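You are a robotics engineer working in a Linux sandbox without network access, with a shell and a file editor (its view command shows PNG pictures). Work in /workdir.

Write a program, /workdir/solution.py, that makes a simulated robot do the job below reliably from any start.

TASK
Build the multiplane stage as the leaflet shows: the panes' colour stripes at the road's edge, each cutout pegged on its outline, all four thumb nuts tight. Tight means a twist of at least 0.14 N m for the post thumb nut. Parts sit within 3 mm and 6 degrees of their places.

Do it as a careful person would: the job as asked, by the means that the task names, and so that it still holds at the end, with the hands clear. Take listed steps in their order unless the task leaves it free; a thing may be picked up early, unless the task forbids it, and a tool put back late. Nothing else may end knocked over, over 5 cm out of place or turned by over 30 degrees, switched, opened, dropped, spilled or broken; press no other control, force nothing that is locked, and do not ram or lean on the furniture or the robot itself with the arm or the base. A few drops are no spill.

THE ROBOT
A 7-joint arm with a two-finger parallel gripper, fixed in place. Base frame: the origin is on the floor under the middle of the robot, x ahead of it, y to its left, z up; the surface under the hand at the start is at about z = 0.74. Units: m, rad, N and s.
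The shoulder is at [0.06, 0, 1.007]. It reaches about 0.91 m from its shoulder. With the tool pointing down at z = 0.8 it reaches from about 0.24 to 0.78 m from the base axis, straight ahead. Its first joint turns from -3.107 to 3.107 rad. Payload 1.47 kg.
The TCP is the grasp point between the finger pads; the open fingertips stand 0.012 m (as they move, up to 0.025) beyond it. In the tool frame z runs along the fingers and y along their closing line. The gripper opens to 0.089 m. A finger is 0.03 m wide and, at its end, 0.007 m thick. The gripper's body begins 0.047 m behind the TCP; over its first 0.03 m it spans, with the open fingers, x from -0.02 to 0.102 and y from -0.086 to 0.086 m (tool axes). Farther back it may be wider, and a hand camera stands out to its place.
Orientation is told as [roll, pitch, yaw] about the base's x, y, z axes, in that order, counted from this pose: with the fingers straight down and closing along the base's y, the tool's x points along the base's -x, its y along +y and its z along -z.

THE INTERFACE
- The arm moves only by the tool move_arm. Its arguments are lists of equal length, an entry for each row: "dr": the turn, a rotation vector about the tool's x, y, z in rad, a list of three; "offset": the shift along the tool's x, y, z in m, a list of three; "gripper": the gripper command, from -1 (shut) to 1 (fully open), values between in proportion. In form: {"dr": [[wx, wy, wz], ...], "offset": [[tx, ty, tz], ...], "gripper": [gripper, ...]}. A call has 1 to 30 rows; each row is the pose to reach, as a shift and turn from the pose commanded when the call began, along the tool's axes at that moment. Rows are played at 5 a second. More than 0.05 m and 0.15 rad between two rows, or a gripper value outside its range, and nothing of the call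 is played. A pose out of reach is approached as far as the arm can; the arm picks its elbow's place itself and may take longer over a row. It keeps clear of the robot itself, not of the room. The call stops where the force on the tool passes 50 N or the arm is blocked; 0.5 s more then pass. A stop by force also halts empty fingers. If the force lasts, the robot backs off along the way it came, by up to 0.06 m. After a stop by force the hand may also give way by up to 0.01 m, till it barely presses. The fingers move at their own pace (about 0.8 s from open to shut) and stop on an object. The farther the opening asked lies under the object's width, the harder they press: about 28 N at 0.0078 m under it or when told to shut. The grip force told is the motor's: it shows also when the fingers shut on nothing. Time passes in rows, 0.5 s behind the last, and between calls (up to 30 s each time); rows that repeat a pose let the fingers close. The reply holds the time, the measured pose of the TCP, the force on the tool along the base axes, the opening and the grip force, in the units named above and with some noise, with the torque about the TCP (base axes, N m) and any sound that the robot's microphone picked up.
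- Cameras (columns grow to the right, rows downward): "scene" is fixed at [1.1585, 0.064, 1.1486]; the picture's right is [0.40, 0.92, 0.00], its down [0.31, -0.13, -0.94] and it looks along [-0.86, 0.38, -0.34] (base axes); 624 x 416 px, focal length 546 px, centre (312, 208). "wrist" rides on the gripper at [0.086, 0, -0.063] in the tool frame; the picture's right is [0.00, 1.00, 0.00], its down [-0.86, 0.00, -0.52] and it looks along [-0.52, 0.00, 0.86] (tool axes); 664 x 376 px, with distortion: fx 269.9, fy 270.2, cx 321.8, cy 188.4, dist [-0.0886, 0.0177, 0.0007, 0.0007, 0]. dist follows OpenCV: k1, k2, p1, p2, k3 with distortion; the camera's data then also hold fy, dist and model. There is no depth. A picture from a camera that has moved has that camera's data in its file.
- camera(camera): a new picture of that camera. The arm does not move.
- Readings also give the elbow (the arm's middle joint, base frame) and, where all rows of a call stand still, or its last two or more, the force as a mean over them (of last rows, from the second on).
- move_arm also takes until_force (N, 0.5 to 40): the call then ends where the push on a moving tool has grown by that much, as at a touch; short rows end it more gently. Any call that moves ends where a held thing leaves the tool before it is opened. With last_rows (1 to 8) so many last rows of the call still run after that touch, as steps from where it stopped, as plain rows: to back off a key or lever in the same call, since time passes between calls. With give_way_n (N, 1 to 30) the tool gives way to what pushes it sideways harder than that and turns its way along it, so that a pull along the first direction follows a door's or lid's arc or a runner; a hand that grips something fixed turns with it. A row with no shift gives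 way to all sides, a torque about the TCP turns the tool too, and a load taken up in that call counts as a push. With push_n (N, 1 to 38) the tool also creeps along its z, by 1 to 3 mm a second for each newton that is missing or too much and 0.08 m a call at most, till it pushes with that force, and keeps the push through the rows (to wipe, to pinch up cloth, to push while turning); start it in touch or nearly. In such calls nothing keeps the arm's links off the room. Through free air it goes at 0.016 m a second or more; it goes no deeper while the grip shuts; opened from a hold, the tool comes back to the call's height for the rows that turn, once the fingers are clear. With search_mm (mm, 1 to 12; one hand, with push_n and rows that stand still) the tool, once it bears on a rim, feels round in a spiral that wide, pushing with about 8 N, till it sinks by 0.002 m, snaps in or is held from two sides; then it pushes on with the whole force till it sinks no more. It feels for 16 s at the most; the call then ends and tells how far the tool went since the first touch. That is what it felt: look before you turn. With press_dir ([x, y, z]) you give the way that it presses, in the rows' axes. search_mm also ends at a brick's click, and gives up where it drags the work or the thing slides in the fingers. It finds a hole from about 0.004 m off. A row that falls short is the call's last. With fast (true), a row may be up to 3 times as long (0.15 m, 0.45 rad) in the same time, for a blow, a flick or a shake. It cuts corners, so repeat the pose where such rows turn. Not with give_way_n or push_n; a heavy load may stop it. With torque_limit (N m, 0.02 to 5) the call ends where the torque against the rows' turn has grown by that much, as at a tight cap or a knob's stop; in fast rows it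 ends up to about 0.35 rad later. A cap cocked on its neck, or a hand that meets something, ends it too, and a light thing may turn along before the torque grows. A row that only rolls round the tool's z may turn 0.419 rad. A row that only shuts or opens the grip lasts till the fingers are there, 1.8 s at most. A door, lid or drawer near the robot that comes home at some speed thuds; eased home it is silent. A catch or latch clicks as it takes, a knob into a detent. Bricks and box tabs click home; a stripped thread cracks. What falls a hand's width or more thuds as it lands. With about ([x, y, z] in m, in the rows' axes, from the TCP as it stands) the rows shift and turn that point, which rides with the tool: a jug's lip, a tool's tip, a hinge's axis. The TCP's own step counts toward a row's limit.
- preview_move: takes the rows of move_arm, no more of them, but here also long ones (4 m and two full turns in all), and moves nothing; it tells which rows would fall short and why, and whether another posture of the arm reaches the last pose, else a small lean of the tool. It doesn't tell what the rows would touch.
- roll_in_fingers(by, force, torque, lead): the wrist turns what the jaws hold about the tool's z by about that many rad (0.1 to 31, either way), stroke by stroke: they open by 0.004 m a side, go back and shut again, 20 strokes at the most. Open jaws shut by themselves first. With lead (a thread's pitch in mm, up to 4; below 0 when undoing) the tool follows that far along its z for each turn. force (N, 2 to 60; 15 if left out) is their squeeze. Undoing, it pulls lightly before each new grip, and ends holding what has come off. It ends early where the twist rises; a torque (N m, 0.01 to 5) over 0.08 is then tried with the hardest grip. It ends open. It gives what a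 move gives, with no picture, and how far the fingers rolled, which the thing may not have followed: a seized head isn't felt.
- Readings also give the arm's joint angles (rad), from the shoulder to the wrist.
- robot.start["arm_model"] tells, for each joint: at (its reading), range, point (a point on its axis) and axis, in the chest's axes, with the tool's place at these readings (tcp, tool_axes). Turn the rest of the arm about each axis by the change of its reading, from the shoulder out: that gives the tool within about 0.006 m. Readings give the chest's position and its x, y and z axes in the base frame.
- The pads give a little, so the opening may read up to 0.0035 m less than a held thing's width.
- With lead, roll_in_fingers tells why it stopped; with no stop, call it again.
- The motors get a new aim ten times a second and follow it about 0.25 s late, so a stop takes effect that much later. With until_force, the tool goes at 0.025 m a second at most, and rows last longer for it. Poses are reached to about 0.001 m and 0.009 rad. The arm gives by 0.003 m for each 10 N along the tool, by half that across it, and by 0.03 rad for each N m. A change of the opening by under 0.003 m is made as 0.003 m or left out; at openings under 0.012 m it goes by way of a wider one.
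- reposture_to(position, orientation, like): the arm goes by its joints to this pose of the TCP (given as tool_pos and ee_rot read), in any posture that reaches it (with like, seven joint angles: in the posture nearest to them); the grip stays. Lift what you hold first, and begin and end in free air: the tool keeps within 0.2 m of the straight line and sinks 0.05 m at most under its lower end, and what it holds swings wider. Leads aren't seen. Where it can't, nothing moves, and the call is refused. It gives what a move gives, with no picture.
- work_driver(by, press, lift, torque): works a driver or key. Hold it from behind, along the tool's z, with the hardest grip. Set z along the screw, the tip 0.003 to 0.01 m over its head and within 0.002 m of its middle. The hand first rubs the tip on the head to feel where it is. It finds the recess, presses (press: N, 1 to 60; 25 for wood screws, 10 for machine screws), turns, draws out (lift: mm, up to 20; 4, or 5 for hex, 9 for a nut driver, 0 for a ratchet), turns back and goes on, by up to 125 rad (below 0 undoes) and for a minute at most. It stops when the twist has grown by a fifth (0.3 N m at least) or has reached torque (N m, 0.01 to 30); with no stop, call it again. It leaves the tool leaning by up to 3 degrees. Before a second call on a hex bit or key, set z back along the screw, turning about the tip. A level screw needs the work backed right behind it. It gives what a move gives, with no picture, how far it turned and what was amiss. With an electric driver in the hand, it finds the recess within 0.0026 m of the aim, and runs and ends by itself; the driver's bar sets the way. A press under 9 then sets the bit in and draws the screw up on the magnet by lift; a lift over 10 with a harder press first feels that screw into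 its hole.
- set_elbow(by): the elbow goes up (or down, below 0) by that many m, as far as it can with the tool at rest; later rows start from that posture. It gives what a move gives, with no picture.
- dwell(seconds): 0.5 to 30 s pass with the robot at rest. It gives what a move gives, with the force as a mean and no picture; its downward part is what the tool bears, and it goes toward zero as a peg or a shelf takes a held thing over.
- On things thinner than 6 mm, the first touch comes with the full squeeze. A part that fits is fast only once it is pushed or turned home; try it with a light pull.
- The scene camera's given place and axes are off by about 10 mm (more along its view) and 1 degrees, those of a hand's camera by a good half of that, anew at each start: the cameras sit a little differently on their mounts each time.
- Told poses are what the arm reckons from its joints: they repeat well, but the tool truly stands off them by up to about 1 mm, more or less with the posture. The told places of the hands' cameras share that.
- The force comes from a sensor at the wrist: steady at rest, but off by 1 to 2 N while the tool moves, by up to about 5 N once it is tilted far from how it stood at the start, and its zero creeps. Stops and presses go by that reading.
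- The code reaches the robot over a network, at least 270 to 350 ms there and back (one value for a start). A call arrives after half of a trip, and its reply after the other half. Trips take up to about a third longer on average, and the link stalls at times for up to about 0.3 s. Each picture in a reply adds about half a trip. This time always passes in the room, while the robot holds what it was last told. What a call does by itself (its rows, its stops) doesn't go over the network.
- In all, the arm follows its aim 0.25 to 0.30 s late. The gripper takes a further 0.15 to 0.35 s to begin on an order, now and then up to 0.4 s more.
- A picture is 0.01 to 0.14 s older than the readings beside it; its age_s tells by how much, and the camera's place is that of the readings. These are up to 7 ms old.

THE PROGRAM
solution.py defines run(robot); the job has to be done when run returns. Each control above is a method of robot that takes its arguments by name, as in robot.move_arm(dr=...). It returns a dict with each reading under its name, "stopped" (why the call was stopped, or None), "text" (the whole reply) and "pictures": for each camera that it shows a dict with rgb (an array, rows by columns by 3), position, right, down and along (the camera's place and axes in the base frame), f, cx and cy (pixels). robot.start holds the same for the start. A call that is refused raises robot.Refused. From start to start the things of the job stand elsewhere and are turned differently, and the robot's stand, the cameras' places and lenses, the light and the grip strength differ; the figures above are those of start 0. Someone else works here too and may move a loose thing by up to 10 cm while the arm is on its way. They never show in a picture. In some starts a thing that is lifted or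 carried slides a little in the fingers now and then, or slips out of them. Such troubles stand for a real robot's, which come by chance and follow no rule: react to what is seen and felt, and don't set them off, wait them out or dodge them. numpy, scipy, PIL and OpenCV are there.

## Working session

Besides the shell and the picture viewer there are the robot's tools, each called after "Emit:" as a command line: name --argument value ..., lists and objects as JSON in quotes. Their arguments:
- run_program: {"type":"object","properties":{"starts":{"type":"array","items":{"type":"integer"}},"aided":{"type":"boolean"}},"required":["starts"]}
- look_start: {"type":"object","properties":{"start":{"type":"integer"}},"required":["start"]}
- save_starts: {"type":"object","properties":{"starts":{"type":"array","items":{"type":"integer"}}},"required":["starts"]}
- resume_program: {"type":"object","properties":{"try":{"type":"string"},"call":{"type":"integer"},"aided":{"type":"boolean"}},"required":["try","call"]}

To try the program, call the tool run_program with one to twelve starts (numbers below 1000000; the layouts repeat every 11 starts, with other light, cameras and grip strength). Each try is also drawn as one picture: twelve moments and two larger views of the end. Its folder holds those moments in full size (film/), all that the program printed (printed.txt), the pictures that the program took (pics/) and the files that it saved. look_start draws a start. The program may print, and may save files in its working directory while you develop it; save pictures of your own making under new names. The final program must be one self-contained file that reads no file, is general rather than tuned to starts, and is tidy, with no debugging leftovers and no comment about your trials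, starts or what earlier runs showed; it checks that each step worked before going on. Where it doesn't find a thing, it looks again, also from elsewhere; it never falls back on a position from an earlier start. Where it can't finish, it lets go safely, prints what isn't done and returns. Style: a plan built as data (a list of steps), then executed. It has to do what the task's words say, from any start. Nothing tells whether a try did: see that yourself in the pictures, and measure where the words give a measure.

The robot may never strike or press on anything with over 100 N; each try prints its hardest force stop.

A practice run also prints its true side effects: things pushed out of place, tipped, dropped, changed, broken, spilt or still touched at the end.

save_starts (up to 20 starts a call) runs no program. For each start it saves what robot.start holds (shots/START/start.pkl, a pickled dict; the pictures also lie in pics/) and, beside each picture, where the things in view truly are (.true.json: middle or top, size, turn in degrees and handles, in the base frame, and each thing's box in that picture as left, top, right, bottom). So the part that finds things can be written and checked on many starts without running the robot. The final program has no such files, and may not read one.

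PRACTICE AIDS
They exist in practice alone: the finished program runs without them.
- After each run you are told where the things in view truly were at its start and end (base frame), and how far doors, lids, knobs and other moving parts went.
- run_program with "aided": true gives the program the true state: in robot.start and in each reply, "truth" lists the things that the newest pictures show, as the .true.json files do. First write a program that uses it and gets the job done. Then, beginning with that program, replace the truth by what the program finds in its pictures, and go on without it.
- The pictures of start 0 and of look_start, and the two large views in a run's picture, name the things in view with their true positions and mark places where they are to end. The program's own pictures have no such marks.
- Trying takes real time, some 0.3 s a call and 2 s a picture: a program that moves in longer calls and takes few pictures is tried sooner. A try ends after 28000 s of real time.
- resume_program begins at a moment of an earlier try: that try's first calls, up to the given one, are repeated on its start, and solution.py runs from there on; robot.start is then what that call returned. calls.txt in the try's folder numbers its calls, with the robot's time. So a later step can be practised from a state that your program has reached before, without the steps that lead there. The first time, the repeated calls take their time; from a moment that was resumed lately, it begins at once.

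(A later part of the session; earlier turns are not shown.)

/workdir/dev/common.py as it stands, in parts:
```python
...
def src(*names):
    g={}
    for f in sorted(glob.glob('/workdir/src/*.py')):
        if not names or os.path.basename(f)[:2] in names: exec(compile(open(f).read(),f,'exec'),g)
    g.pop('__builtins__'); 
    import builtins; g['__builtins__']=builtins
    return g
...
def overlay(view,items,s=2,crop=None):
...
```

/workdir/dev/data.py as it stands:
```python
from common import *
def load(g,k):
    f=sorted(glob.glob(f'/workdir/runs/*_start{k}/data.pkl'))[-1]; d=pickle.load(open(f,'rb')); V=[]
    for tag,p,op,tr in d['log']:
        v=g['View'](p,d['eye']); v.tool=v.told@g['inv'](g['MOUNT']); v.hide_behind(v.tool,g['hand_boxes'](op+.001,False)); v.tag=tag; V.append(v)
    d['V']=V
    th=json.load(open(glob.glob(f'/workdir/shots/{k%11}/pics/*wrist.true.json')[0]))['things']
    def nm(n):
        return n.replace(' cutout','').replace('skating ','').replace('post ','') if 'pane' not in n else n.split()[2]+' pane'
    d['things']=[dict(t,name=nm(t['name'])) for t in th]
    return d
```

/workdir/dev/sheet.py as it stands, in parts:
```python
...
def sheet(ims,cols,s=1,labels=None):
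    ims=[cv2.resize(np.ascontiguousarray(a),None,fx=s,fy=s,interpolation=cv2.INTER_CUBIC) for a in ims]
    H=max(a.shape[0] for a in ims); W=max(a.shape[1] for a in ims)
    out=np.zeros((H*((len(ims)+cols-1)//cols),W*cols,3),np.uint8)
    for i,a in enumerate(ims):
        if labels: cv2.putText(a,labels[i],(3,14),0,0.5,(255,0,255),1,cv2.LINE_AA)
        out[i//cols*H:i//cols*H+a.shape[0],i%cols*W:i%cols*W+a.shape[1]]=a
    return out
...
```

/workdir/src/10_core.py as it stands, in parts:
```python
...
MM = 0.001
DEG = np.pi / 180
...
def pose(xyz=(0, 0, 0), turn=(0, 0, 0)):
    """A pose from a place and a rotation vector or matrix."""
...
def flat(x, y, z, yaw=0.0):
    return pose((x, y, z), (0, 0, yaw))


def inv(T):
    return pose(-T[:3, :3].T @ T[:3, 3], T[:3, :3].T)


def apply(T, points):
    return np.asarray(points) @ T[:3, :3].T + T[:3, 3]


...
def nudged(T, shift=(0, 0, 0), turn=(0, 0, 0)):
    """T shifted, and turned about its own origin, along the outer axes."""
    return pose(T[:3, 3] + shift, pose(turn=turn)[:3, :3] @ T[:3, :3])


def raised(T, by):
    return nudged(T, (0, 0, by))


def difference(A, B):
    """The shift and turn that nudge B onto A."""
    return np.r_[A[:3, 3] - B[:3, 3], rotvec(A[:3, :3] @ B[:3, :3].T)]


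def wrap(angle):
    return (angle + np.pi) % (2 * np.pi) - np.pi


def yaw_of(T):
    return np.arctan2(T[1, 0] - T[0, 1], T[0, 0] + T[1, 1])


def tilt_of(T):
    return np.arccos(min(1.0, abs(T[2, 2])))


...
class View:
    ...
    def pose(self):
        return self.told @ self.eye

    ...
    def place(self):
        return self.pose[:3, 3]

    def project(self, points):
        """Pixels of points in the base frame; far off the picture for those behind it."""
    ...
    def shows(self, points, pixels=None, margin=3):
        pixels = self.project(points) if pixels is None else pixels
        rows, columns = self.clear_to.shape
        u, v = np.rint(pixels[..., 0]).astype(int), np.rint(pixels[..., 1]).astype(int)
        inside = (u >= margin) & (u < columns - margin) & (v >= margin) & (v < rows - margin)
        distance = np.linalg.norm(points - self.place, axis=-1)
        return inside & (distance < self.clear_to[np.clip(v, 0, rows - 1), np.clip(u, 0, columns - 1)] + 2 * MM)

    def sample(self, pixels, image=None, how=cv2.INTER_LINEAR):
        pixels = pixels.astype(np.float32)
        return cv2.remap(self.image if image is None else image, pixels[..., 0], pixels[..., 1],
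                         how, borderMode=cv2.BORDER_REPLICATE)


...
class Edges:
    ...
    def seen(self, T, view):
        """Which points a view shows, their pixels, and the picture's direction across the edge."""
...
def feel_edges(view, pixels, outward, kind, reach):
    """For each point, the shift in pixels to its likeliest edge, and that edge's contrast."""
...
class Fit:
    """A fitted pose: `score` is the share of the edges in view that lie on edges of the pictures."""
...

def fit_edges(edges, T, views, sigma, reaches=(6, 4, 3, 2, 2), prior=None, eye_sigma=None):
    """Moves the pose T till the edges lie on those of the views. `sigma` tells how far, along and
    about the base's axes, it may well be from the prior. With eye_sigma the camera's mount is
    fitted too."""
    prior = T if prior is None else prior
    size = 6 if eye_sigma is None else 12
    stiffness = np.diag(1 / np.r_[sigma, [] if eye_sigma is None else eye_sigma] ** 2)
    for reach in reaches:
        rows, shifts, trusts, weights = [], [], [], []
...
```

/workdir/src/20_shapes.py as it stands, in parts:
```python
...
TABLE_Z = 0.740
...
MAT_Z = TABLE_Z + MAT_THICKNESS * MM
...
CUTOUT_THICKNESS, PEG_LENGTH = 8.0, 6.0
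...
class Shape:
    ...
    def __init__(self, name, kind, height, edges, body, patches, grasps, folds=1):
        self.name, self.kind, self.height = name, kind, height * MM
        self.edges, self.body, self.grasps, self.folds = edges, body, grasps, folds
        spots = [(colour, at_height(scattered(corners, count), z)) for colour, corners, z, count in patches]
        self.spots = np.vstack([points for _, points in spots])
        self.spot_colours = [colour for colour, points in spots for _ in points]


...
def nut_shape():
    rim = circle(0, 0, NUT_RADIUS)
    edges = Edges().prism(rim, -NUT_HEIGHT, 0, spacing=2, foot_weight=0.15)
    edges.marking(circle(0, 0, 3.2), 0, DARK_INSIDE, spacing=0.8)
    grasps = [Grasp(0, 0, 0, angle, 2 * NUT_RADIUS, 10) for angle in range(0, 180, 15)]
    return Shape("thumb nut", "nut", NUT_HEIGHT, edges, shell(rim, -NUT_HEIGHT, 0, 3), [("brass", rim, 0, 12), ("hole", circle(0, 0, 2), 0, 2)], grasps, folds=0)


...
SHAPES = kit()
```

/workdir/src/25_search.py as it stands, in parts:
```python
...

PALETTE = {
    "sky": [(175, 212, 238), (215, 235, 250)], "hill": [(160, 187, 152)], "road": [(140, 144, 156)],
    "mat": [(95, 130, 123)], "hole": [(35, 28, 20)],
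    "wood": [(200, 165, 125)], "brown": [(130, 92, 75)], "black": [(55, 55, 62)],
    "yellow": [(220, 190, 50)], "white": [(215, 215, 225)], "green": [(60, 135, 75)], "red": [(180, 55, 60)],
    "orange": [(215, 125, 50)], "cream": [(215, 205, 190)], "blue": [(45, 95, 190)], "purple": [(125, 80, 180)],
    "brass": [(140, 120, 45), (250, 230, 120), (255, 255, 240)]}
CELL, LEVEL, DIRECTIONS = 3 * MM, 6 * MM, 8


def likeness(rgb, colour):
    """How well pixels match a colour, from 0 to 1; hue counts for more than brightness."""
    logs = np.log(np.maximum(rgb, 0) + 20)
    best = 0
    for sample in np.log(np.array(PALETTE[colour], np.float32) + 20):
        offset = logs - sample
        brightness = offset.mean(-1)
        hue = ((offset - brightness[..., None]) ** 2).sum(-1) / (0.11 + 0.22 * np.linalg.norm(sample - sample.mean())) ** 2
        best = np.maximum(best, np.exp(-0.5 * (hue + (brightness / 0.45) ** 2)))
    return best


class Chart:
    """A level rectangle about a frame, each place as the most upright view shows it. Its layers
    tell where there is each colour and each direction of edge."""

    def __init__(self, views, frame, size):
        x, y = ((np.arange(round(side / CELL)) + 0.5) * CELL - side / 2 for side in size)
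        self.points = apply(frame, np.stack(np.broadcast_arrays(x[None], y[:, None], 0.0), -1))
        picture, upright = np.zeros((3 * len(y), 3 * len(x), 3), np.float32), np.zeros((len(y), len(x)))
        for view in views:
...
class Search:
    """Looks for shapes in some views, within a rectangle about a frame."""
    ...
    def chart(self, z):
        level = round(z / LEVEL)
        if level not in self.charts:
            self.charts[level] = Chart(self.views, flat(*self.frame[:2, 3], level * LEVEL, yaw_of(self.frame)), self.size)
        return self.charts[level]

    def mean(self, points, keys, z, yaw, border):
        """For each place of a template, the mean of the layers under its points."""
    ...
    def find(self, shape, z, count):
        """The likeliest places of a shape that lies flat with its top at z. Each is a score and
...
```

View /workdir/tmp/a.png

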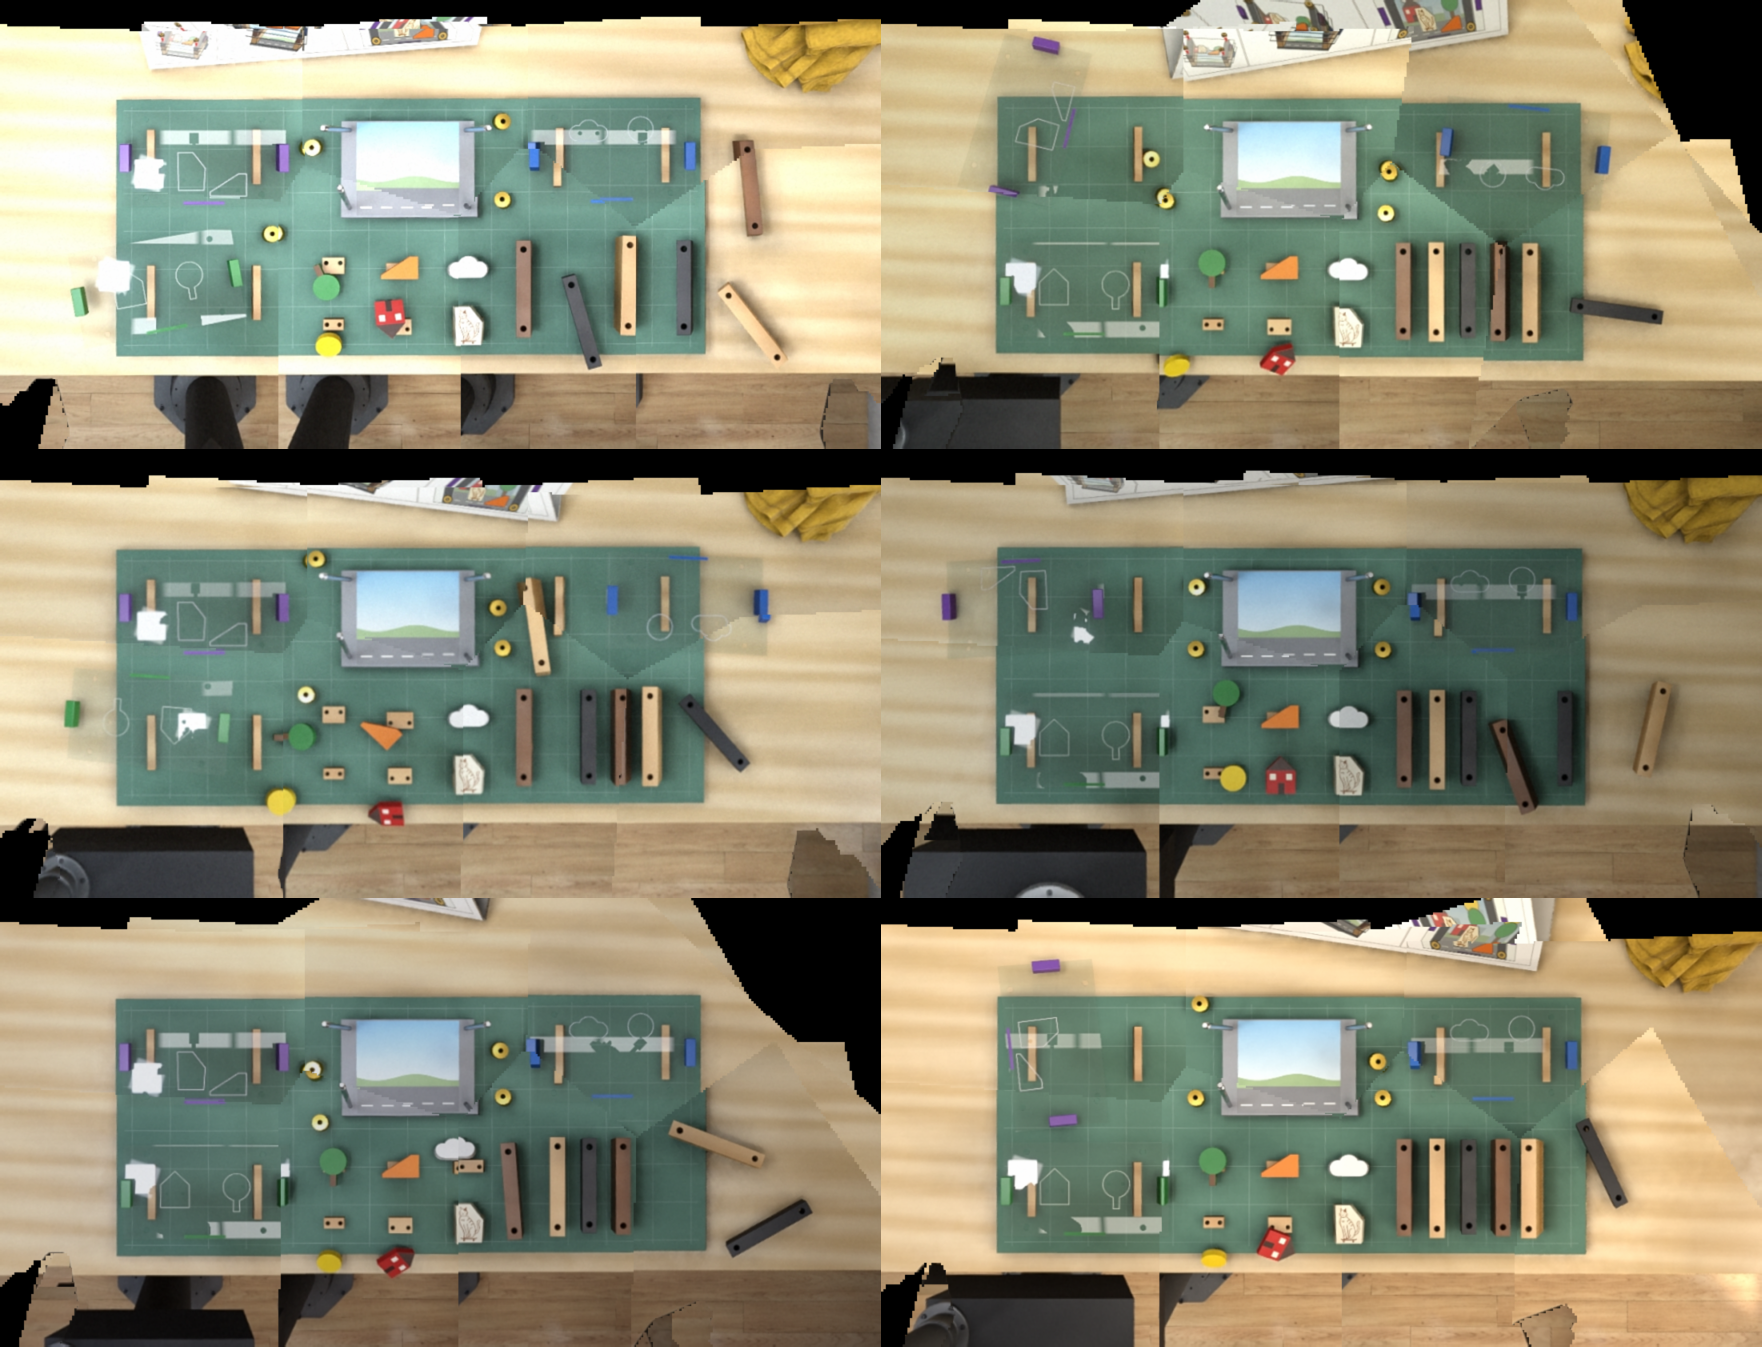

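```bash
cd /workdir; cat > src/27_judge.py <<'E'


def best_views(views, point, count):
    """Those of the views that show the point best."""
    views = [view for view in views if view.shows(point[None])[0]]
    return sorted(views, key=lambda view: np.linalg.norm((view.place - point) * (1, 1, 0.6)))[:count]


def colour_match(shape, T, views):
    """How well the shape's patches have their colours at this pose, from 0 to 1."""
    points, colours, matches = apply(T, shape.spots), np.array(shape.spot_colours), []
    for view in views:
        pixels = view.project(points)
        rgb, shown = view.sample(pixels[None])[0], view.shows(points, pixels)
        matches += [likeness(rgb[shown & (colours == colour)], colour) for colour in set(colours)]
    matches = np.concatenate(matches) if matches else []
    return np.mean(matches) if len(matches) > 3 else 0.0


def sighting(shape, guess, views, shift=6 * MM, turn=0.25, reaches=(7, 5, 4, 3, 2, 2)):
    """Fits a shape that lies near the guess; the fit's `merit` takes in its colours too."""
    fit = fit_edges(shape.edges, guess, views, [shift] * 3 + [turn] * 3, reaches)
    fit.merit = fit.score * np.sqrt(colour_match(shape, fit.T, views)) * min(1.0, fit.count / (0.5 * shape.edges.weight.sum()))
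    return fit


def postures(shape, T):
    """The ways in which a part may lie where a flat one seems to: cutouts tip over on their pegs."""
    if shape.kind != "cutout":
        return [T]
    yaws = np.arange(0, 360 / shape.folds, 30) * DEG
    return [raised(T, -abs(tip) * 0.012) @ flat(0, 0, 0, yaw) @ pose(turn=(tip, 0, 0))
            for yaw in yaws for tip in (-0.45, 0, 0.45)]


def examine(shape, guess, views):
    """The best fit of a shape about a place where the search saw something like it."""
    views = best_views(views, guess[:3, 3], 3)
    best = sighting(shape, guess, views)
    if best.merit < 0.6:
        rough = [sighting(shape, T, views[:2], reaches=(7, 5, 3, 2)) for T in postures(shape, guess)]
        for fit in sorted(rough, key=lambda fit: -fit.merit)[:3]:
            best = max(best, sighting(shape, fit.T, views), key=lambda fit: fit.merit)
    return best
E
cd dev; cat > t_sur.py <<'E'
from data import *
import time
g=src(); globals().update(g)
def centre(sh,T): return apply(T,(0,0,0.005 if sh.kind=='pane' else -sh.height/2))
out={}
for k in map(int,sys.argv[1:]):
    d=load(g,k); t=time.time(); V=[v for v in d['V'] if v.tag=='survey']
    frame=d['S']@flat(.04,-.07,0); se=Search(V,frame,(1.15,.6))
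    ch=se.chart(.75); P=apply(inv(d['S']),ch.points); m=(abs(P[...,0])<.33)&(P[...,1]<.07)&(P[...,1]>-.2)&ch.shown
    mat=np.median(ch.colours[m],0); 
    for v in d['V']: v.image*=np.array([80,125,108],np.float32)/mat
    se=Search(V,frame,(1.15,.6)); res={}; line=[]
    for name,sh in SHAPES.items():
        if name=='base': continue
        n={'riser':2,'nut':4}.get(sh.kind,1)
        top={'pane':[.760],'cutout':[.765,.757],'nut':[.762]}.get(sh.kind,[MAT_Z+sh.height,TABLE_Z+sh.height])
        c=sorted([c for z in top for c in se.find(sh,z,n+2)],key=lambda c:-c[0]); keep=[]
        for s,T in c:
            if all(np.linalg.norm(T[:2,3]-U[:2,3])>.012 for _,U in keep): keep.append((s,T))
        tr=[t_ for t_ in d['things'] if t_['name']==name]
        fs=[]
        for s,T in keep[:n+2]:
            f=examine(sh,T,d['V'][1:]); e=min(np.linalg.norm(centre(sh,f.T)-t_['centre']) for t_ in tr); t_=min(tr,key=lambda t_:np.linalg.norm(centre(sh,f.T)-t_['centre']))
            fs.append((f.merit,f.score,s,e,f.T,tilt_of(f.T)/DEG-t_['tilt'],wrap((yaw_of(f.T)-t_['yaw']*DEG)*sh.folds)/DEG/max(sh.folds,1)))
        fs.sort(key=lambda f:-f[0]); res[name]=[f[4] for f in fs[:n]]
        line.append(name[:6]+':'+','.join('%d/%d/%d'%(f[0]*100,f[1]*100,f[2]*100)+('' if sh.kind=='nut' or i>=n or (f[3]<.003 and abs(f[5])<3.5 and (abs(f[6])<4 or name=='sun')) else '!(%d,%d,%d)'%(f[3]*1000,f[5],f[6])) for i,f in enumerate(fs[:n]))+'|%d'%(fs[n][0]*100 if len(fs)>n else 0))
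    print(k,mat.round(),round(time.time()-t),' '.join(line),flush=True)
    pickle.dump((res,mat),open(f'/workdir/tmp/sur{k}.pkl','wb'))
E
(OMP_NUM_THREADS=1 python3 t_sur.py 22 23 24 25 26 27 > ../tmp/o1 &  OMP_NUM_THREADS=1 python3 t_sur.py 28 29 30 31 32 > ../tmp/o2; wait); cat ../tmp/o1 ../tmp/o2
```

```text
22 [ 94. 123. 109.] 13 thumb :64/88/50,58/73/56,54/66/64,46/70/47|36 tall r:53/63/65,52/65/59|48 medium:35/61/41!(39,0,0),34/44/46!(7,11,1)|26 low ri:47/57/59,32/42/54!(5,7,-1)|23 sun:53/61/61|33 cloud:67/83/61|35 tree:64/68/68|54 house:58/75/46|26 ramp:77/89/61|43 cat:55/68/64|28 blue p:46/59/43|6 green :50/58/42|14 purple:46/60/40|7
23 [121. 161. 147.] 13 thumb :58/77/53,57/82/42,51/74/37,25/29/34|25 tall r:65/88/65,55/78/48!(171,0,-32)|55 medium:70/82/64,61/79/47|46 low ri:60/80/40,56/79/43|28 sun:47/56/69!(3,-12,-78)|39 cloud:68/86/59|33 tree:64/67/64|52 house:58/85/54|27 ramp:63/92/30|37 cat:61/87/48|30 blue p:61/73/46|5 green :56/67/50|11 purple:61/76/34|9
24 [ 99. 130. 108.] 14 thumb :56/77/44,51/63/58,37/50/32,32/47/46|30 tall r:48/61/61,48/65/52|47 medium:49/64/44,42/59/47|18 low ri:45/57/57,43/60/41|18 sun:46/51/61!(3,-10,-42)|26 cloud:51/69/46|40 tree:63/67/62|53 house:37/50/37!(17,-4,-1)|27 ramp:68/85/51|42 cat:42/61/48|29 blue p:38/44/51|14 green :45/52/41|12 purple:35/46/34|9
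25 [102. 130. 112.] 12 thumb :51/70/56,51/63/57,49/70/42,47/71/55|25 tall r:53/71/59!(1,4,0),51/69/59|45 medium:50/69/43,48/70/49|34 low ri:50/67/45,45/64/39!(2,4,0)|28 sun:65/69/60|22 cloud:63/84/52|32 tree:64/68/53|50 house:47/72/25|20 ramp:66/86/41|20 cat:59/79/51|24 blue p:58/68/41|7 green :58/70/37|7 purple:57/76/30|6
26 [ 99. 125. 109.] 13 thumb :52/67/52,50/72/53,49/66/56,45/62/48|27 tall r:64/80/53,54/78/46!(40,0,0)|52 medium:60/77/55,59/81/58|27 low ri:54/70/47,53/75/48|29 sun:52/67/61|31 cloud:67/89/52!(1,-5,0)|39 tree:66/70/66|54 house:51/70/44|22 ramp:72/88/53|37 cat:59/77/54|30 blue p:56/66/50|5 green :56/65/41|12 purple:50/63/32|5
27 [103. 129. 110.] 13 thumb :63/75/57,52/78/56,47/58/52,46/70/35|29 tall r:49/61/59,46/64/58|43 medium:50/65/53,44/61/45|33 low ri:43/65/57!(3,0,0),43/59/44|17 sun:50/62/60|38 cloud:53/75/44|37 tree:50/53/59|47 house:57/77/39|27 ramp:70/83/55|36 cat:48/66/54|26 blue p:44/52/45|11 green :44/50/24|12 purple:47/60/35|8
28 [ 94. 125. 113.] 13 thumb :61/75/62,57/75/37,53/64/57,39/52/54|30 tall r:56/69/60,55/68/54|52 medium:57/74/58,52/70/62|38 low ri:46/64/50,42/59/44|23 sun:56/66/55|28 cloud:64/81/59|31 tree:50/52/60|33 house:25/34/37!(2,-12,-4)|24 ramp:81/89/61|38 cat:61/77/60|22 blue p:22/33/31!(2,-7,0)|8 green :46/51/39|13 purple:59/75/35|8
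29 [ 96. 120. 105.] 13 thumb :56/72/48,54/78/48,52/73/54,52/73/49|40 tall r:57/76/48,54/76/46!(80,0,0)|51 medium:58/80/49,50/65/54|39 low ri:55/78/47,46/67/33|18 sun:44/52/46!(3,-17,-35)|41 cloud:53/82/34|36 tree:71/74/69|24 house:58/71/48|30 ramp:79/90/47|40 cat:47/79/37|24 blue p:67/72/63|6 green :59/64/63|13 purple:58/70/46|9
30 [71. 96. 85.] 11 thumb :66/79/64,66/77/60,63/83/53,60/84/62|31 tall r:71/89/69,62/75/53|57 medium:71/86/56,65/86/53|47 low ri:60/79/50,59/74/48|23 sun:67/73/71|35 cloud:76/94/60|43 tree:71/76/74|54 house:61/78/48|25 ramp:78/87/65|42 cat:73/87/66|35 blue p:70/79/55|9 green :61/74/36|11 purple:62/72/22|6
31 [ 82. 109.  99.] 14 thumb :68/81/55,62/85/48,50/65/53,39/64/45|29 tall r:51/66/62,45/55/60|42 medium:50/65/46,45/64/54|35 low ri:45/58/58,44/60/48|23 sun:54/58/71|21 cloud:69/90/56|33 tree:58/61/64|47 house:26/35/31!(16,4,50)|23 ramp:65/81/53|20 cat:48/59/62|32 blue p:46/55/47|7 green :45/53/41|14 purple:48/61/36|8
32 [ 98. 125. 104.] 12 thumb :73/88/59,70/84/55,54/82/55,43/67/52|38 tall r:74/90/56,69/90/60|60 medium:65/87/60,60/78/55|48 low ri:61/81/62,60/80/47|21 sun:51/56/57!(2,-17,53)|34 cloud:72/94/45|40 tree:71/76/67|48 house:34/42/52!(5,-2,-1)|25 ramp:78/92/54|39 cat:65/83/58|28 blue p:69/78/53|6 green :67/76/52|12 purple:63/77/54|11
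```

```bash
cd /workdir/dev; cat > t_pal.py <<'E'
from data import *
g=src(); globals().update(g)
def centre(sh,T): return apply(T,(0,0,0.005 if sh.kind=='pane' else -sh.height/2))
acc={}
for k in range(22,33):
    d=load(g,k); res,mat=pickle.load(open(f'/workdir/tmp/sur{k}.pkl','rb')); res['base']=[d['S']]
    for name,Ts in res.items():
        sh=SHAPES[name]
        for T in Ts:
            if sh.kind not in('nut','base') and min(np.linalg.norm(centre(sh,T)-t['centre']) for t in d['things'] if t['name']==name)>.003: continue
            for v in best_views(d['V'][1:],T[:3,3],4):
                P=apply(T,sh.spots); px=v.project(P); rgb=v.sample(px[None])[0]; ok=v.shows(P,px); C=np.array(sh.spot_colours)
                for c in set(C):
                    m=ok&(C==c)
                    if m.sum()>1: acc.setdefault(c,[]).append(np.r_[np.median(rgb[m],0),mat])
def f(x):
    l=np.log(x+20); return np.c_[l.mean(1),l[:,0]-l[:,1],l[:,2]-l[:,1]]
for c,a in acc.items():
    a=np.array(a); raw=a[:,:3]; n=raw*np.array([97,125,108])/a[:,3:]
    print('%7s n=%3d'%(c,len(a)),'raw',np.median(raw,0).round(),f(raw).std(0).round(2),'norm',np.median(n,0).round(),f(n).std(0).round(2),np.percentile(f(n)-np.median(f(n),0),[1,99],axis=0).round(2).ravel())
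pickle.dump(acc,open('/workdir/tmp/pal.pkl','wb'))
E
python3 t_pal.py
```

```text
   hole n=404 raw [21. 13.  3.] [0.46 0.14 0.31] norm [21. 13.  3.] [0.46 0.14 0.31] [-0.4  -0.3  -0.95  1.69  0.22  0.35]
  brass n=173 raw [197. 163.  77.] [0.31 0.08 0.21] norm [198. 167.  77.] [0.31 0.08 0.21] [-0.67 -0.18 -0.15  0.54  0.09  0.64]
   wood n= 73 raw [227. 188. 139.] [0.13 0.04 0.04] norm [223. 186. 139.] [0.08 0.04 0.03] [-0.22 -0.15 -0.08  0.12  0.05  0.07]
  black n= 80 raw [81. 79. 78.] [0.24 0.02 0.03] norm [78. 76. 76.] [0.2  0.02 0.02] [-0.32 -0.05 -0.06  0.65  0.06  0.05]
 yellow n= 32 raw [237. 209.  60.] [0.11 0.03 0.15] norm [241. 210.  62.] [0.08 0.04 0.15] [-0.14 -0.12 -0.3   0.14  0.03  0.2 ]
  white n= 44 raw [244. 242. 237.] [0.09 0.01 0.02] norm [241. 241. 235.] [0.07 0.02 0.02] [-0.18 -0.06 -0.03  0.11  0.02  0.06]
  green n= 88 raw [ 90. 153.  96.] [0.13 0.05 0.05] norm [ 92. 154.  96.] [0.08 0.05 0.05] [-0.23 -0.11 -0.08  0.17  0.1   0.12]
    red n= 32 raw [201.  69.  64.] [0.17 0.1  0.03] norm [195.  69.  64.] [0.14 0.1  0.02] [-0.38 -0.15 -0.07  0.21  0.19  0.03]
 orange n= 44 raw [241. 143.  69.] [0.12 0.07 0.06] norm [237. 145.  71.] [0.07 0.07 0.06] [-0.18 -0.2  -0.16  0.1   0.07  0.07]
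  cream n= 44 raw [240. 230. 207.] [0.1  0.02 0.03] norm [236. 226. 204.] [0.06 0.03 0.02] [-0.18 -0.07 -0.03  0.08  0.04  0.06]
   blue n= 44 raw [ 67. 112. 174.] [0.19 0.11 0.11] norm [ 66. 111. 175.] [0.15 0.12 0.11] [-0.48 -0.16 -0.47  0.32  0.41  0.09]
 purple n= 43 raw [133.  91. 170.] [0.12 0.07 0.1 ] norm [132.  90. 171.] [0.05 0.07 0.09] [-0.08 -0.18 -0.22  0.12  0.12  0.14]
   road n= 44 raw [156. 155. 154.] [0.12 0.02 0.02] norm [156. 155. 156.] [0.06 0.01 0.01] [-0.14 -0.02 -0.01  0.12  0.02  0.02]
    mat n= 44 raw [101. 132. 113.] [0.13 0.02 0.03] norm [ 98. 131. 114.] [0.07 0.01 0.01] [-0.16 -0.01 -0.02  0.16  0.02  0.02]
    sky n= 44 raw [190. 222. 239.] [0.1  0.03 0.03] norm [191. 219. 237.] [0.07 0.03 0.04] [-0.13 -0.03 -0.11  0.12  0.11  0.04]
   hill n= 44 raw [181. 202. 153.] [0.12 0.02 0.03] norm [179. 201. 154.] [0.06 0.01 0.01] [-0.14 -0.03 -0.03  0.12  0.03  0.03]
  brown n= 80 raw [144. 107.  85.] [0.14 0.04 0.05] norm [144. 107.  84.] [0.1  0.04 0.05] [-0.22 -0.07 -0.11  0.2   0.09  0.09]
```

```bash
cd /workdir; python3 - <<'E'
s=open('src/10_core.py').read()
old=s[s.index("def fit_edges("):]
new='''def fit_edges(edges, T, views, sigma, reaches=(6, 4, 3, 2, 2), prior=None, eye_sigma=None, play=0.5 * MM):
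    """Moves the pose T till the edges lie on those of the views. `sigma` tells how far, along and
    about the base's axes, it may well be from the prior, and `play` how far each view may be from
    its told place. With eye_sigma the camera's mount is fitted too."""
    prior, count = T if prior is None else prior, len(views)
    slack = np.zeros((count, 3))
    stiffness = np.diag(1 / np.r_[sigma, eye_sigma or [1e-6] * 6, [play if count > 1 else 1e-6] * (3 * count)] ** 2)
    for reach in reaches:
        rows, shifts, trusts, weights = [], [], [], []
        for k, view in enumerate(views):
            seeming = nudged(T, slack[k])
            index, pixels, outward = edges.seen(seeming, view)
            if len(index) < 3:
                continue
            shift, contrast = feel_edges(view, pixels, outward, edges.kind[index], reach)
            points = apply(seeming, edges.point[index])
            push = ((view.project(points[:, None] + 1e-5 * np.eye(3)) - pixels[:, None]) @ outward[..., None])[..., 0] / 1e-5
            row = np.zeros((len(index), len(stiffness)))
            row[:, :3] = row[:, 12 + 3 * k:15 + 3 * k] = push
            row[:, 3:6] = np.cross(points - seeming[:3, 3], push)
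            if eye_sigma:
                axes = view.pose[:3, :3]
                row[:, 6:9], row[:, 9:12] = -push @ axes, -np.cross(points - view.place, push) @ axes
            rows.append(row)
            shifts.append(shift)
            trusts.append(contrast ** 2 / (contrast ** 2 + 5.0 ** 2))
            weights.append(edges.weight[index])
        if not rows:
            return Fit(T, 0.0, 0, np.asarray(sigma, float))
        J, shift, trust, weight = (np.concatenate(a) for a in (rows, shifts, trusts, weights))
        offset = np.r_[difference(T, prior), difference(views[0].eye, np.eye(4)) * bool(eye_sigma), slack.ravel()]
        step = np.zeros(len(offset))
        for width in np.array([1.0, 0.6, 0.4, 0.3]) * reach:
            w = weight * trust / (1 + ((shift - J @ step) / width) ** 2) ** 2 / reach ** 2
            information = J.T @ (J * w[:, None]) + stiffness
            step = np.linalg.solve(information, J.T @ (w * shift) - stiffness @ offset)
        T, slack = nudged(T, step[:3], step[3:6]), slack + step[12:].reshape(-1, 3)
        if eye_sigma:
            views[0].eye[:] = views[0].eye @ pose(step[6:9], step[9:12])
    agreement = trust * np.exp(-0.5 * ((shift - J @ step) / 0.6) ** 2)
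    return Fit(T, weight @ agreement / weight.sum(), weight.sum(), np.sqrt(np.diag(np.linalg.inv(information)))[:6])
'''
open('src/10_core.py','w').write(s.replace(old,new))
s=open('src/25_search.py').read()
old=s[s.index("PALETTE = {"):s.index("class Chart:")]
new='''PALETTE = {
    "sky": [(185, 218, 238), (215, 235, 248)], "hill": [(179, 201, 154)], "road": [(156, 155, 156)],
    "mat": [(97, 127, 110)], "hole": [(20, 14, 6), (48, 42, 34)],
    "wood": [(223, 186, 139)], "brown": [(144, 107, 84)], "black": [(62, 61, 61), (98, 96, 96)],
    "yellow": [(241, 210, 62)], "white": [(241, 241, 236)], "green": [(92, 154, 96)], "red": [(195, 69, 64)],
    "orange": [(237, 145, 71)], "cream": [(236, 226, 204)], "blue": [(62, 108, 178), (100, 135, 180)],
    "purple": [(132, 90, 171)], "brass": [(125, 100, 38), (198, 167, 77), (250, 228, 130), (255, 252, 215)]}
CELL, LEVEL, DIRECTIONS = 3 * MM, 6 * MM, 8


def likeness(rgb, colour):
    """How well pixels match a colour, from 0 to 1; hue counts for more than brightness."""
    logs = np.log(np.maximum(rgb, 0) + 20)
    best = 0
    for sample in np.log(np.array(PALETTE[colour], np.float32) + 20):
        offset = logs - sample
        brightness = offset.mean(-1)
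        hue = ((offset - brightness[..., None]) ** 2).sum(-1) / (0.075 + 0.13 * np.linalg.norm(sample - sample.mean())) ** 2
        best = np.maximum(best, np.exp(-0.5 * (hue + (brightness / 0.27) ** 2)))
    return best


'''
open('src/25_search.py','w').write(s.replace(old,new))
E
cd dev; sed -i 's/v.image\*=np.array(\[80,125,108\],np.float32)\/mat/v.image*=np.float32(334\/mat.sum())/' t_sur.py
(OMP_NUM_THREADS=1 python3 t_sur.py 22 23 24 25 26 27 > ../tmp/o1 &  OMP_NUM_THREADS=1 python3 t_sur.py 28 29 30 31 32 > ../tmp/o2; wait); cat ../tmp/o1 ../tmp/o2 | sed -E 's/\/[0-9]+\/[0-9]+//g'
```

```text
22 [ 94. 123. 109.] 9 thumb :69,59,56,54|34 tall r:78,75|27 medium:68,41!(13,0,0)|29 low ri:70,37!(4,7,-1)|29 sun:66|30 cloud:88|39 tree:75|60 house:66|30 ramp:92|40 cat:82|42 blue p:60|8 green :61|11 purple:64|8
23 [121. 161. 147.] 11 thumb :60,60,56,29|24 tall r:69,60|27 medium:71,71|28 low ri:66,64|9 sun:47!(3,-12,71)|31 cloud:81|37 tree:62|50 house:62|29 ramp:71|39 cat:72|30 blue p:70|4 green :61|8 purple:70|10
24 [ 99. 130. 108.] 11 thumb :65,49,42,36|32 tall r:72,69|40 medium:66,64|21 low ri:61,56|17 sun:39!(3,-9,-43)|28 cloud:81|35 tree:77|62 house:32!(16,-5,-1)|29 ramp:88|45 cat:74|38 blue p:65|9 green :61|14 purple:48|9
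25 [102. 130. 112.] 11 thumb :56,56,55,54|29 tall r:64!(1,4,0),60|21 medium:62,61|31 low ri:57,55!(2,4,0)|12 sun:63|15 cloud:83|19 tree:71|55 house:56|25 ramp:84|19 cat:77|37 blue p:62|8 green :58|6 purple:63|7
26 [ 99. 125. 109.] 10 thumb :66,64,60,49|33 tall r:77,51!(4,0,0)|26 medium:77,76|28 low ri:69,63|10 sun:81|28 cloud:92!(0,-5,0)|30 tree:77|61 house:74|30 ramp:93|36 cat:82|41 blue p:69|5 green :63|12 purple:68|9
27 [103. 129. 110.] 10 thumb :63,59,56,50|36 tall r:67,66|38 medium:68,66|46 low ri:57,48!(3,0,0)|23 sun:73|32 cloud:81|16 tree:62|56 house:71|32 ramp:85|31 cat:77|33 blue p:65|5 green :51|12 purple:65|8
28 [ 94. 125. 113.] 11 thumb :64,62,60,43|30 tall r:68,66|39 medium:68,63|42 low ri:50,49|18 sun:66|26 cloud:84|44 tree:55|27 house:21!(1,-13,-4)|0 ramp:81|34 cat:80|34 blue p:23!(2,-6,0)|7 green :50|10 purple:68|9
29 [ 96. 120. 105.] 11 thumb :66,64,64,57|30 tall r:69,67|20 medium:76,73|36 low ri:68,58|14 sun:38!(717,-17,-45)|37 cloud:86|39 tree:72|22 house:51|26 ramp:78|34 cat:80|39 blue p:69|6 green :65|12 purple:71|10
30 [71. 96. 85.] 10 thumb :67,67,63,61|34 tall r:79,65|26 medium:74,69|39 low ri:65,64|26 sun:90|34 cloud:93|41 tree:77|59 house:66|29 ramp:90|31 cat:89|35 blue p:70|5 green :66|7 purple:65|6
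31 [ 82. 109.  99.] 12 thumb :74,67,55,45|31 tall r:74,60|32 medium:66,59|48 low ri:66,56|7 sun:51|13 cloud:83|34 tree:67|53 house:21!(15,2,86)|18 ramp:82|24 cat:81|35 blue p:65|8 green :56|13 purple:64|11
32 [ 98. 125. 104.] 11 thumb :66,66,61,44|33 tall r:78,75|48 medium:80,79|17 low ri:66,61|22 sun:40!(3,-17,59)|37 cloud:91|30 tree:79|63 house:57|22 ramp:92|35 cat:78|38 blue p:74|4 green :65|13 purple:73|12
```

```bash
cd /workdir/dev; cat > t_show.py <<'E'
from data import *
g=src(); globals().update(g)
ims=[];lab=[]
for a in sys.argv[1:]:
    k,name,i=a.split(':'); name=[n for n in SHAPES if n.startswith(name)][0]; d=load(g,int(k)); res,mat=pickle.load(open(f'/workdir/tmp/sur{k}.pkl','rb')); T=res[name][int(i)]; sh=SHAPES[name]
    s={'riser':2,'pane':1.3}.get(sh.kind,5)
    for v in best_views(d['V'][1:],T[:3,3],2): ims.append(overlay(v,[(sh.edges,T)],s,(260,260))); lab.append(a)
cv2.imwrite('/workdir/tmp/a.png',sheet(ims,6,1,lab))
E
python3 t_show.py 22:med:1 22:low:1 26:tall:1 23:sun:0 24:sun:0 32:sun:0 24:hou:0 28:hou:0 31:hou:0 28:blue:0 23:thu:3 24:thu:3
```

```text
(no output)
```

View /workdir/tmp/a.png

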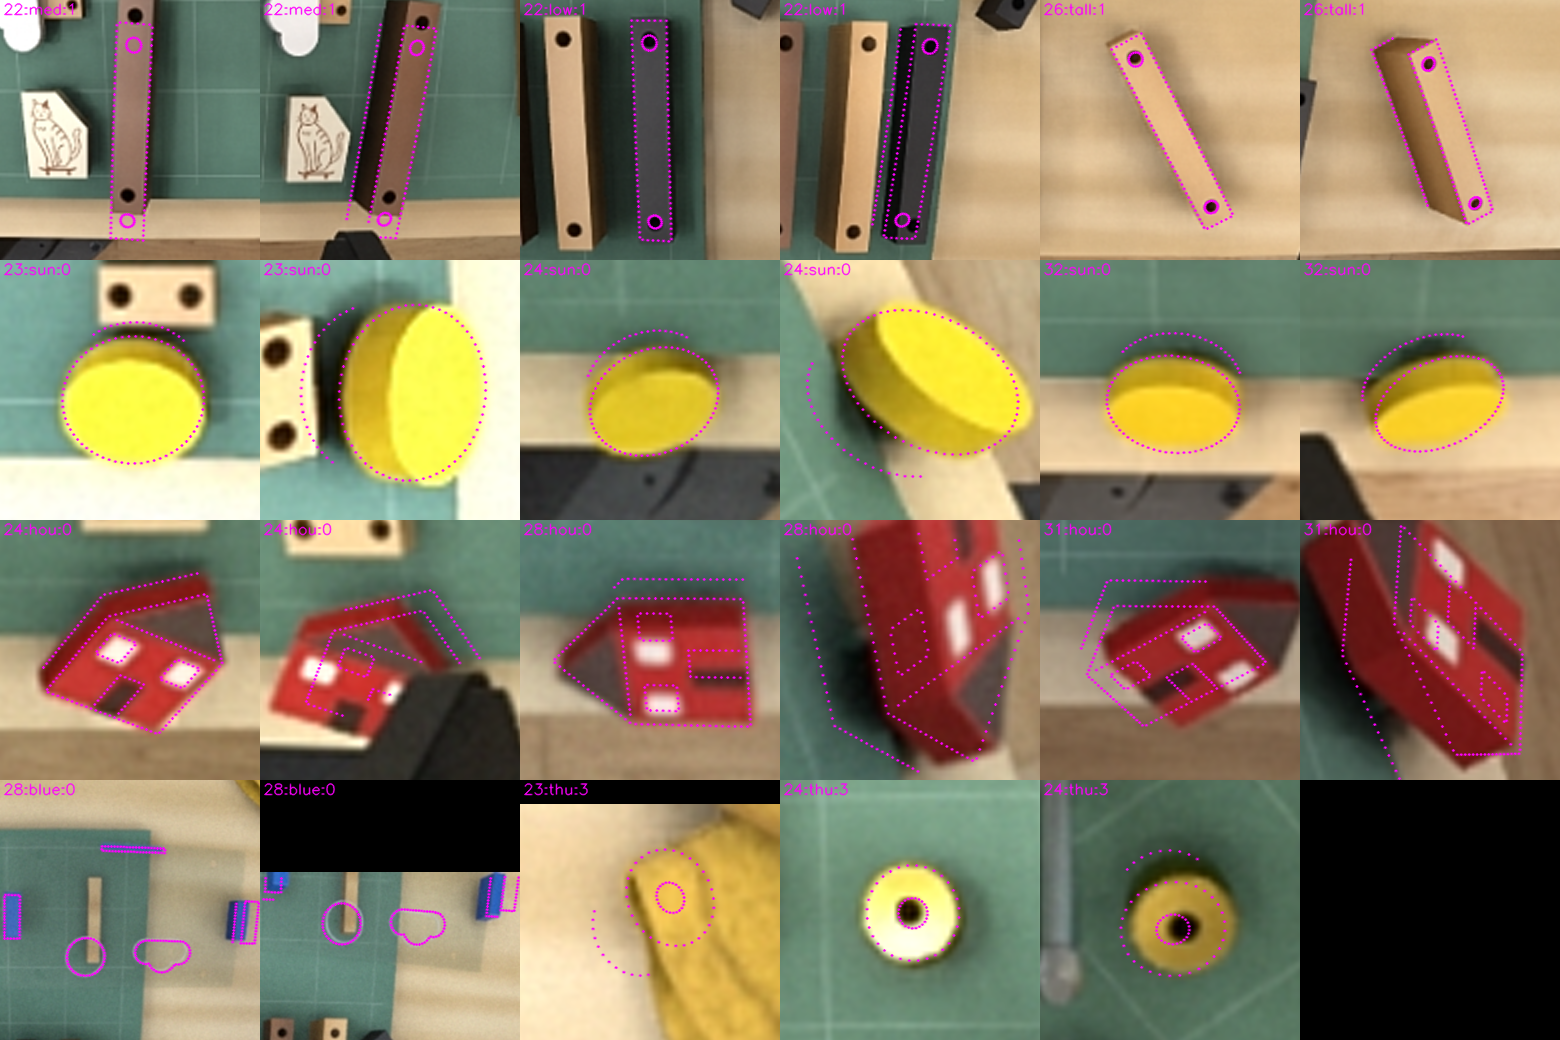

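```bash
cd /workdir; python3 - <<'E'
s=open('src/27_judge.py').read()
s=s[:s.index("def postures(")]+'''def postures(shape, T):
    """The ways in which a part may lie where a flat one seems to: cutouts tip over on their pegs."""
    if shape.kind != "cutout":
        return [T]
    middle = flat(0, 0, -CUTOUT_THICKNESS / 2 * MM)
    return [T @ middle @ flat(0, 0, -abs(tip) * 0.012, yaw) @ pose(turn=(tip, 0, 0)) @ inv(middle)
            for yaw in np.arange(0, 360 / shape.folds, 30) * DEG for tip in (-0.5, 0, 0.5)]


def examine(shape, guesses, views, tries=30):
    """The best fit of a shape about the guesses. Till it is a clear one, it is shaken and fitted anew."""
    views, chance = best_views(views, guesses[0][:3, 3], 3), np.random.default_rng(len(views))
    if len(guesses) > 3:
        rough = [sighting(shape, T, views[:2], reaches=(7, 5, 3, 2)) for T in guesses]
        guesses = [fit.T for fit in sorted(rough, key=lambda fit: -fit.merit)[:3]]
    fits = [sighting(shape, T, views) for T in guesses]
    turn = min(0.25, 6 * MM / shape.radius)
    for k in range(tries):
        fits = sorted(fits, key=lambda fit: -fit.merit)[:3]
        if fits[0].merit > CLEAR + 0.1 or fits[0].merit > CLEAR and k > tries / 4:
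            break
        shaken = nudged(fits[k % len(fits)].T, chance.normal(0, 4 * MM, 3), chance.normal(0, turn, 3))
        fits.append(sighting(shape, shaken, views))
    return max(fits, key=lambda fit: fit.merit)


def overlap(shape_a, A, shape_b, B):
    """Whether two parts would take up the same room at these poses."""
    a, b = apply(A, shape_a.spots), apply(B, shape_b.spots)
    return np.mean(np.linalg.norm(a[:, None] - b, axis=2).min(1) < 7 * MM) > 0.3


def pick_out(search, shape, count, levels, taken):
    """So many fits of a shape as the search finds, up to count, apart from the taken (shape, pose)."""
    places = sorted((place for z in levels for place in search.find(shape, z, count + 4)), key=lambda place: -place[0])
    fits = []

    def is_free(T):
        return not any(overlap(shape, T, *other) for other in taken + [(shape, fit.T) for fit in fits])

    for thorough in (False, True):
        doubtful = []
        for _, T in places[:None if not thorough else 2 * count + 3]:
            if len(fits) < count and is_free(T):
                fit = examine(shape, postures(shape, T) if thorough else [T], search.views, 30 if thorough else 4)
                (fits if fit.merit > CLEAR and is_free(fit.T) else doubtful).append(fit)
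    for fit in sorted(doubtful, key=lambda fit: -fit.merit):
        if len(fits) < count and fit.merit > DOUBTFUL and is_free(fit.T):
            fits.append(fit)
    return fits
'''
s=s.replace("def best_views","CLEAR, DOUBTFUL = 0.55, 0.33\n\n\ndef best_views",1).replace("\n\n\nCLEAR","\n\nCLEAR") if False else "\n\nCLEAR, DOUBTFUL = 0.55, 0.33\n"+s
open('src/27_judge.py','w').write(s)
s=open('src/20_shapes.py').read()
s=s.replace("        self.edges, self.body, self.grasps, self.folds = edges, body, grasps, folds\n","        self.edges, self.body, self.grasps, self.folds = edges, body, grasps, folds\n        self.radius = np.linalg.norm(body[:, :2], axis=1).max()\n")
open('src/20_shapes.py','w').write(s)
E
cd dev; cat > t_sur.py <<'E'
from data import *
import time
g=src(); globals().update(g)
def centre(sh,T): return apply(T,(0,0,0.005 if sh.kind=='pane' else -sh.height/2))
for k in map(int,sys.argv[1:]):
    d=load(g,k); t=time.time(); V=[v for v in d['V'] if v.tag=='survey']
    frame=d['S']@flat(.04,-.07,0); se=Search(V,frame,(1.15,.6))
    ch=se.chart(.75); P=apply(inv(d['S']),ch.points); m=(abs(P[...,0])<.33)&(P[...,1]<.07)&(P[...,1]>-.2)&ch.shown
    mat=np.median(ch.colours[m],0); 
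    for v in d['V']: v.image*=np.float32(334/mat.sum())
    se=Search(V,frame,(1.15,.6)); res={}; line=[]; taken=[]
    for name,sh in sorted(SHAPES.items(),key=lambda i:-i[1].radius):
        if name=='base': continue
        n={'riser':2,'nut':4}.get(sh.kind,1)
        top={'pane':[.760],'cutout':[.765,.757],'nut':[.762]}.get(sh.kind,[MAT_Z+sh.height,TABLE_Z+sh.height])
        tr=[t_ for t_ in d['things'] if t_['name']==name]; fs=[]
        for f in pick_out(se,sh,n,top,taken):
            taken.append((sh,f.T)); t_=min(tr,key=lambda t_:np.linalg.norm(centre(sh,f.T)-t_['centre'])); e=np.linalg.norm(centre(sh,f.T)-t_['centre'])
            fs.append((f.merit,f.score,0,e,f.T,tilt_of(f.T)/DEG-t_['tilt'],wrap((yaw_of(f.T)-t_['yaw']*DEG)*sh.folds)/DEG/max(sh.folds,1)))
        res[name]=[f[4] for f in fs]
        line.append(name[:5]+':'+','.join('%d'%(f[0]*100)+('' if sh.kind=='nut' or (f[3]<.0035 and abs(f[5])<4.5 and (abs(f[6])<4 or name=='sun')) else '!(%d,%d,%d)'%(f[3]*1000,f[5],f[6])) for i,f in enumerate(fs))+'?'*(n-len(fs)))
    print(k,round(time.time()-t),' '.join(line),flush=True)
    pickle.dump((res,mat),open(f'/workdir/tmp/sur{k}.pkl','wb'))
E
(OMP_NUM_THREADS=1 python3 t_sur.py 22 23 24 25 26 27 > ../tmp/o1 &  OMP_NUM_THREADS=1 python3 t_sur.py 28 29 30 31 32 > ../tmp/o2; wait); cat ../tmp/o1 ../tmp/o2
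```

```text
22 8 blue :57 green:61 purpl:64 tall :75,78 mediu:68,70 low r:70,64 cat:82 house:66 ramp:81 cloud:83 tree:62 sun:68 thumb:50,49,42,40
23 8 blue :70 green:61 purpl:70 tall :69,60 mediu:71,67 low r:66,64 cat:68 house:65 ramp:65 cloud:75 tree:67 sun:77 thumb:64,56,54,49
24 12 blue :65 green:61 purpl:56 tall :72,69 mediu:64,61 low r:61,56 cat:78 house:55 ramp:71 cloud:74 tree:60 sun:63 thumb:52,45,44,40
25 15 blue :62 green:58 purpl:61 tall :64,60 mediu:61,60 low r:57,55 cat:78 house:49 ramp:78 cloud:76 tree:71 sun:55!(3,-14,49) thumb:55,56,56,54
26 7 blue :69 green:63 purpl:68 tall :77,69 mediu:74,76 low r:63,69 cat:82 house:69 ramp:87 cloud:88 tree:73 sun:59 thumb:55,54,48,45
27 17 blue :65 green:51 purpl:65 tall :67,66 mediu:58,68 low r:61,57 cat:70 house:61 ramp:72 cloud:65 tree:56 sun:60 thumb:44,44,39,37
28 27 blue :63 green:50 purpl:64 tall :68,66 mediu:59,63 low r:50,49 cat:77 house:50 ramp:72!(0,-5,-2) cloud:80 tree:58 sun:65 thumb:55,55,49,47
29 7 blue :69 green:65 purpl:71 tall :69,67 mediu:75,73 low r:68,58 cat:78 house:59 ramp:86 cloud:85 tree:75 sun:44!(727,22,3) thumb:65,59,67,60
30 4 blue :70 green:66 purpl:64 tall :79,63 mediu:70,69 low r:64,65 cat:90 house:67 ramp:89 cloud:88 tree:66 sun:87 thumb:66,63,59,63
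31 21 blue :65 green:56 purpl:61 tall :74,60 mediu:59,57 low r:66,56 cat:74 house:46 ramp:73 cloud:73 tree:56!(0,6,0) sun:53 thumb:43,43,43,42
32 5 blue :74 green:65 purpl:73 tall :78,75 mediu:80,78 low r:61,66 cat:82 house:64 ramp:90 cloud:92 tree:78 sun:68 thumb:62,64,66,64
```

```bash
cd /workdir/dev; python3 - <<'E'
from data import *
g=src(); globals().update(g)
d=load(g,29); V=[v for v in d['V'] if v.tag=='survey']; se=Search(V,d['S']@flat(.04,-.07,0),(1.15,.6))
for z in (.765,.757): print([(round(float(s),2),T[:2,3].round(3)) for s,T in se.find(SHAPES['sun'],z,6)])
T=flat(.18,.326,.757); sh=SHAPES['sun']
f=examine(sh,postures(sh,T),V); print(f.merit,f.score,tilt_of(f.T)/DEG,f.T[:3,3])
ims=[overlay(v,[(sh.edges,f.T)],5,(260,260)) for v in best_views(V,T[:3,3],2)]
for k,name in ((25,'sun'),(27,'thumb nut'),(31,'thumb nut')):
    d=load(g,k); res,mat=pickle.load(open(f'/workdir/tmp/sur{k}.pkl','rb')); sh=SHAPES[name]; V=[v for v in d['V'] if v.tag=='survey']
    for T in res[name][-2:]:
        vs=best_views(V,T[:3,3],3); f=sighting(sh,T,vs); print(k,f.merit,f.score,colour_match(sh,f.T,vs),f.T[2,3],tilt_of(f.T)/DEG)
        ims+=[overlay(v,[(sh.edges,T)],6,(260,260)) for v in vs]
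cv2.imwrite('/workdir/tmp/a.png',sheet(ims,6,1))
E
```

```text
[(0.33, array([0.807, 0.68 ])), (0.29, array([0.822, 0.698])), (0.28, array([0.182, 0.333])), (0.28, array([0.837, 0.704])), (0.24, array([0.807, 0.716])), (0.21, array([0.765, 0.686]))]
[(0.33, array([0.816, 0.683])), (0.27, array([0.834, 0.704])), (0.27, array([0.846, 0.71 ])), (0.26, array([0.179, 0.327])), (0.25, array([0.819, 0.722])), (0.23, array([0.774, 0.689]))]
0.4770065078652939 0.6833064333566828 43.330609562856694 [0.1775 0.322  0.7568]
25 0.553179231013411 0.6763336638985477 0.66897476 0.7507072237742571 11.605509046352143
27 0.3808525254974363 0.5026003014208723 0.57420665 0.7622611472799175 15.1010451146184
27 0.3772024079262566 0.5086565139218837 0.54992026 0.7612390304896991 13.255836598582313
31 0.4904229230360843 0.5909568561355496 0.6886998 0.7611627985166841 3.758182739402239
31 0.4025705193467085 0.5554370232966424 0.5253084 0.7616743776989202 2.6821913225309673
```

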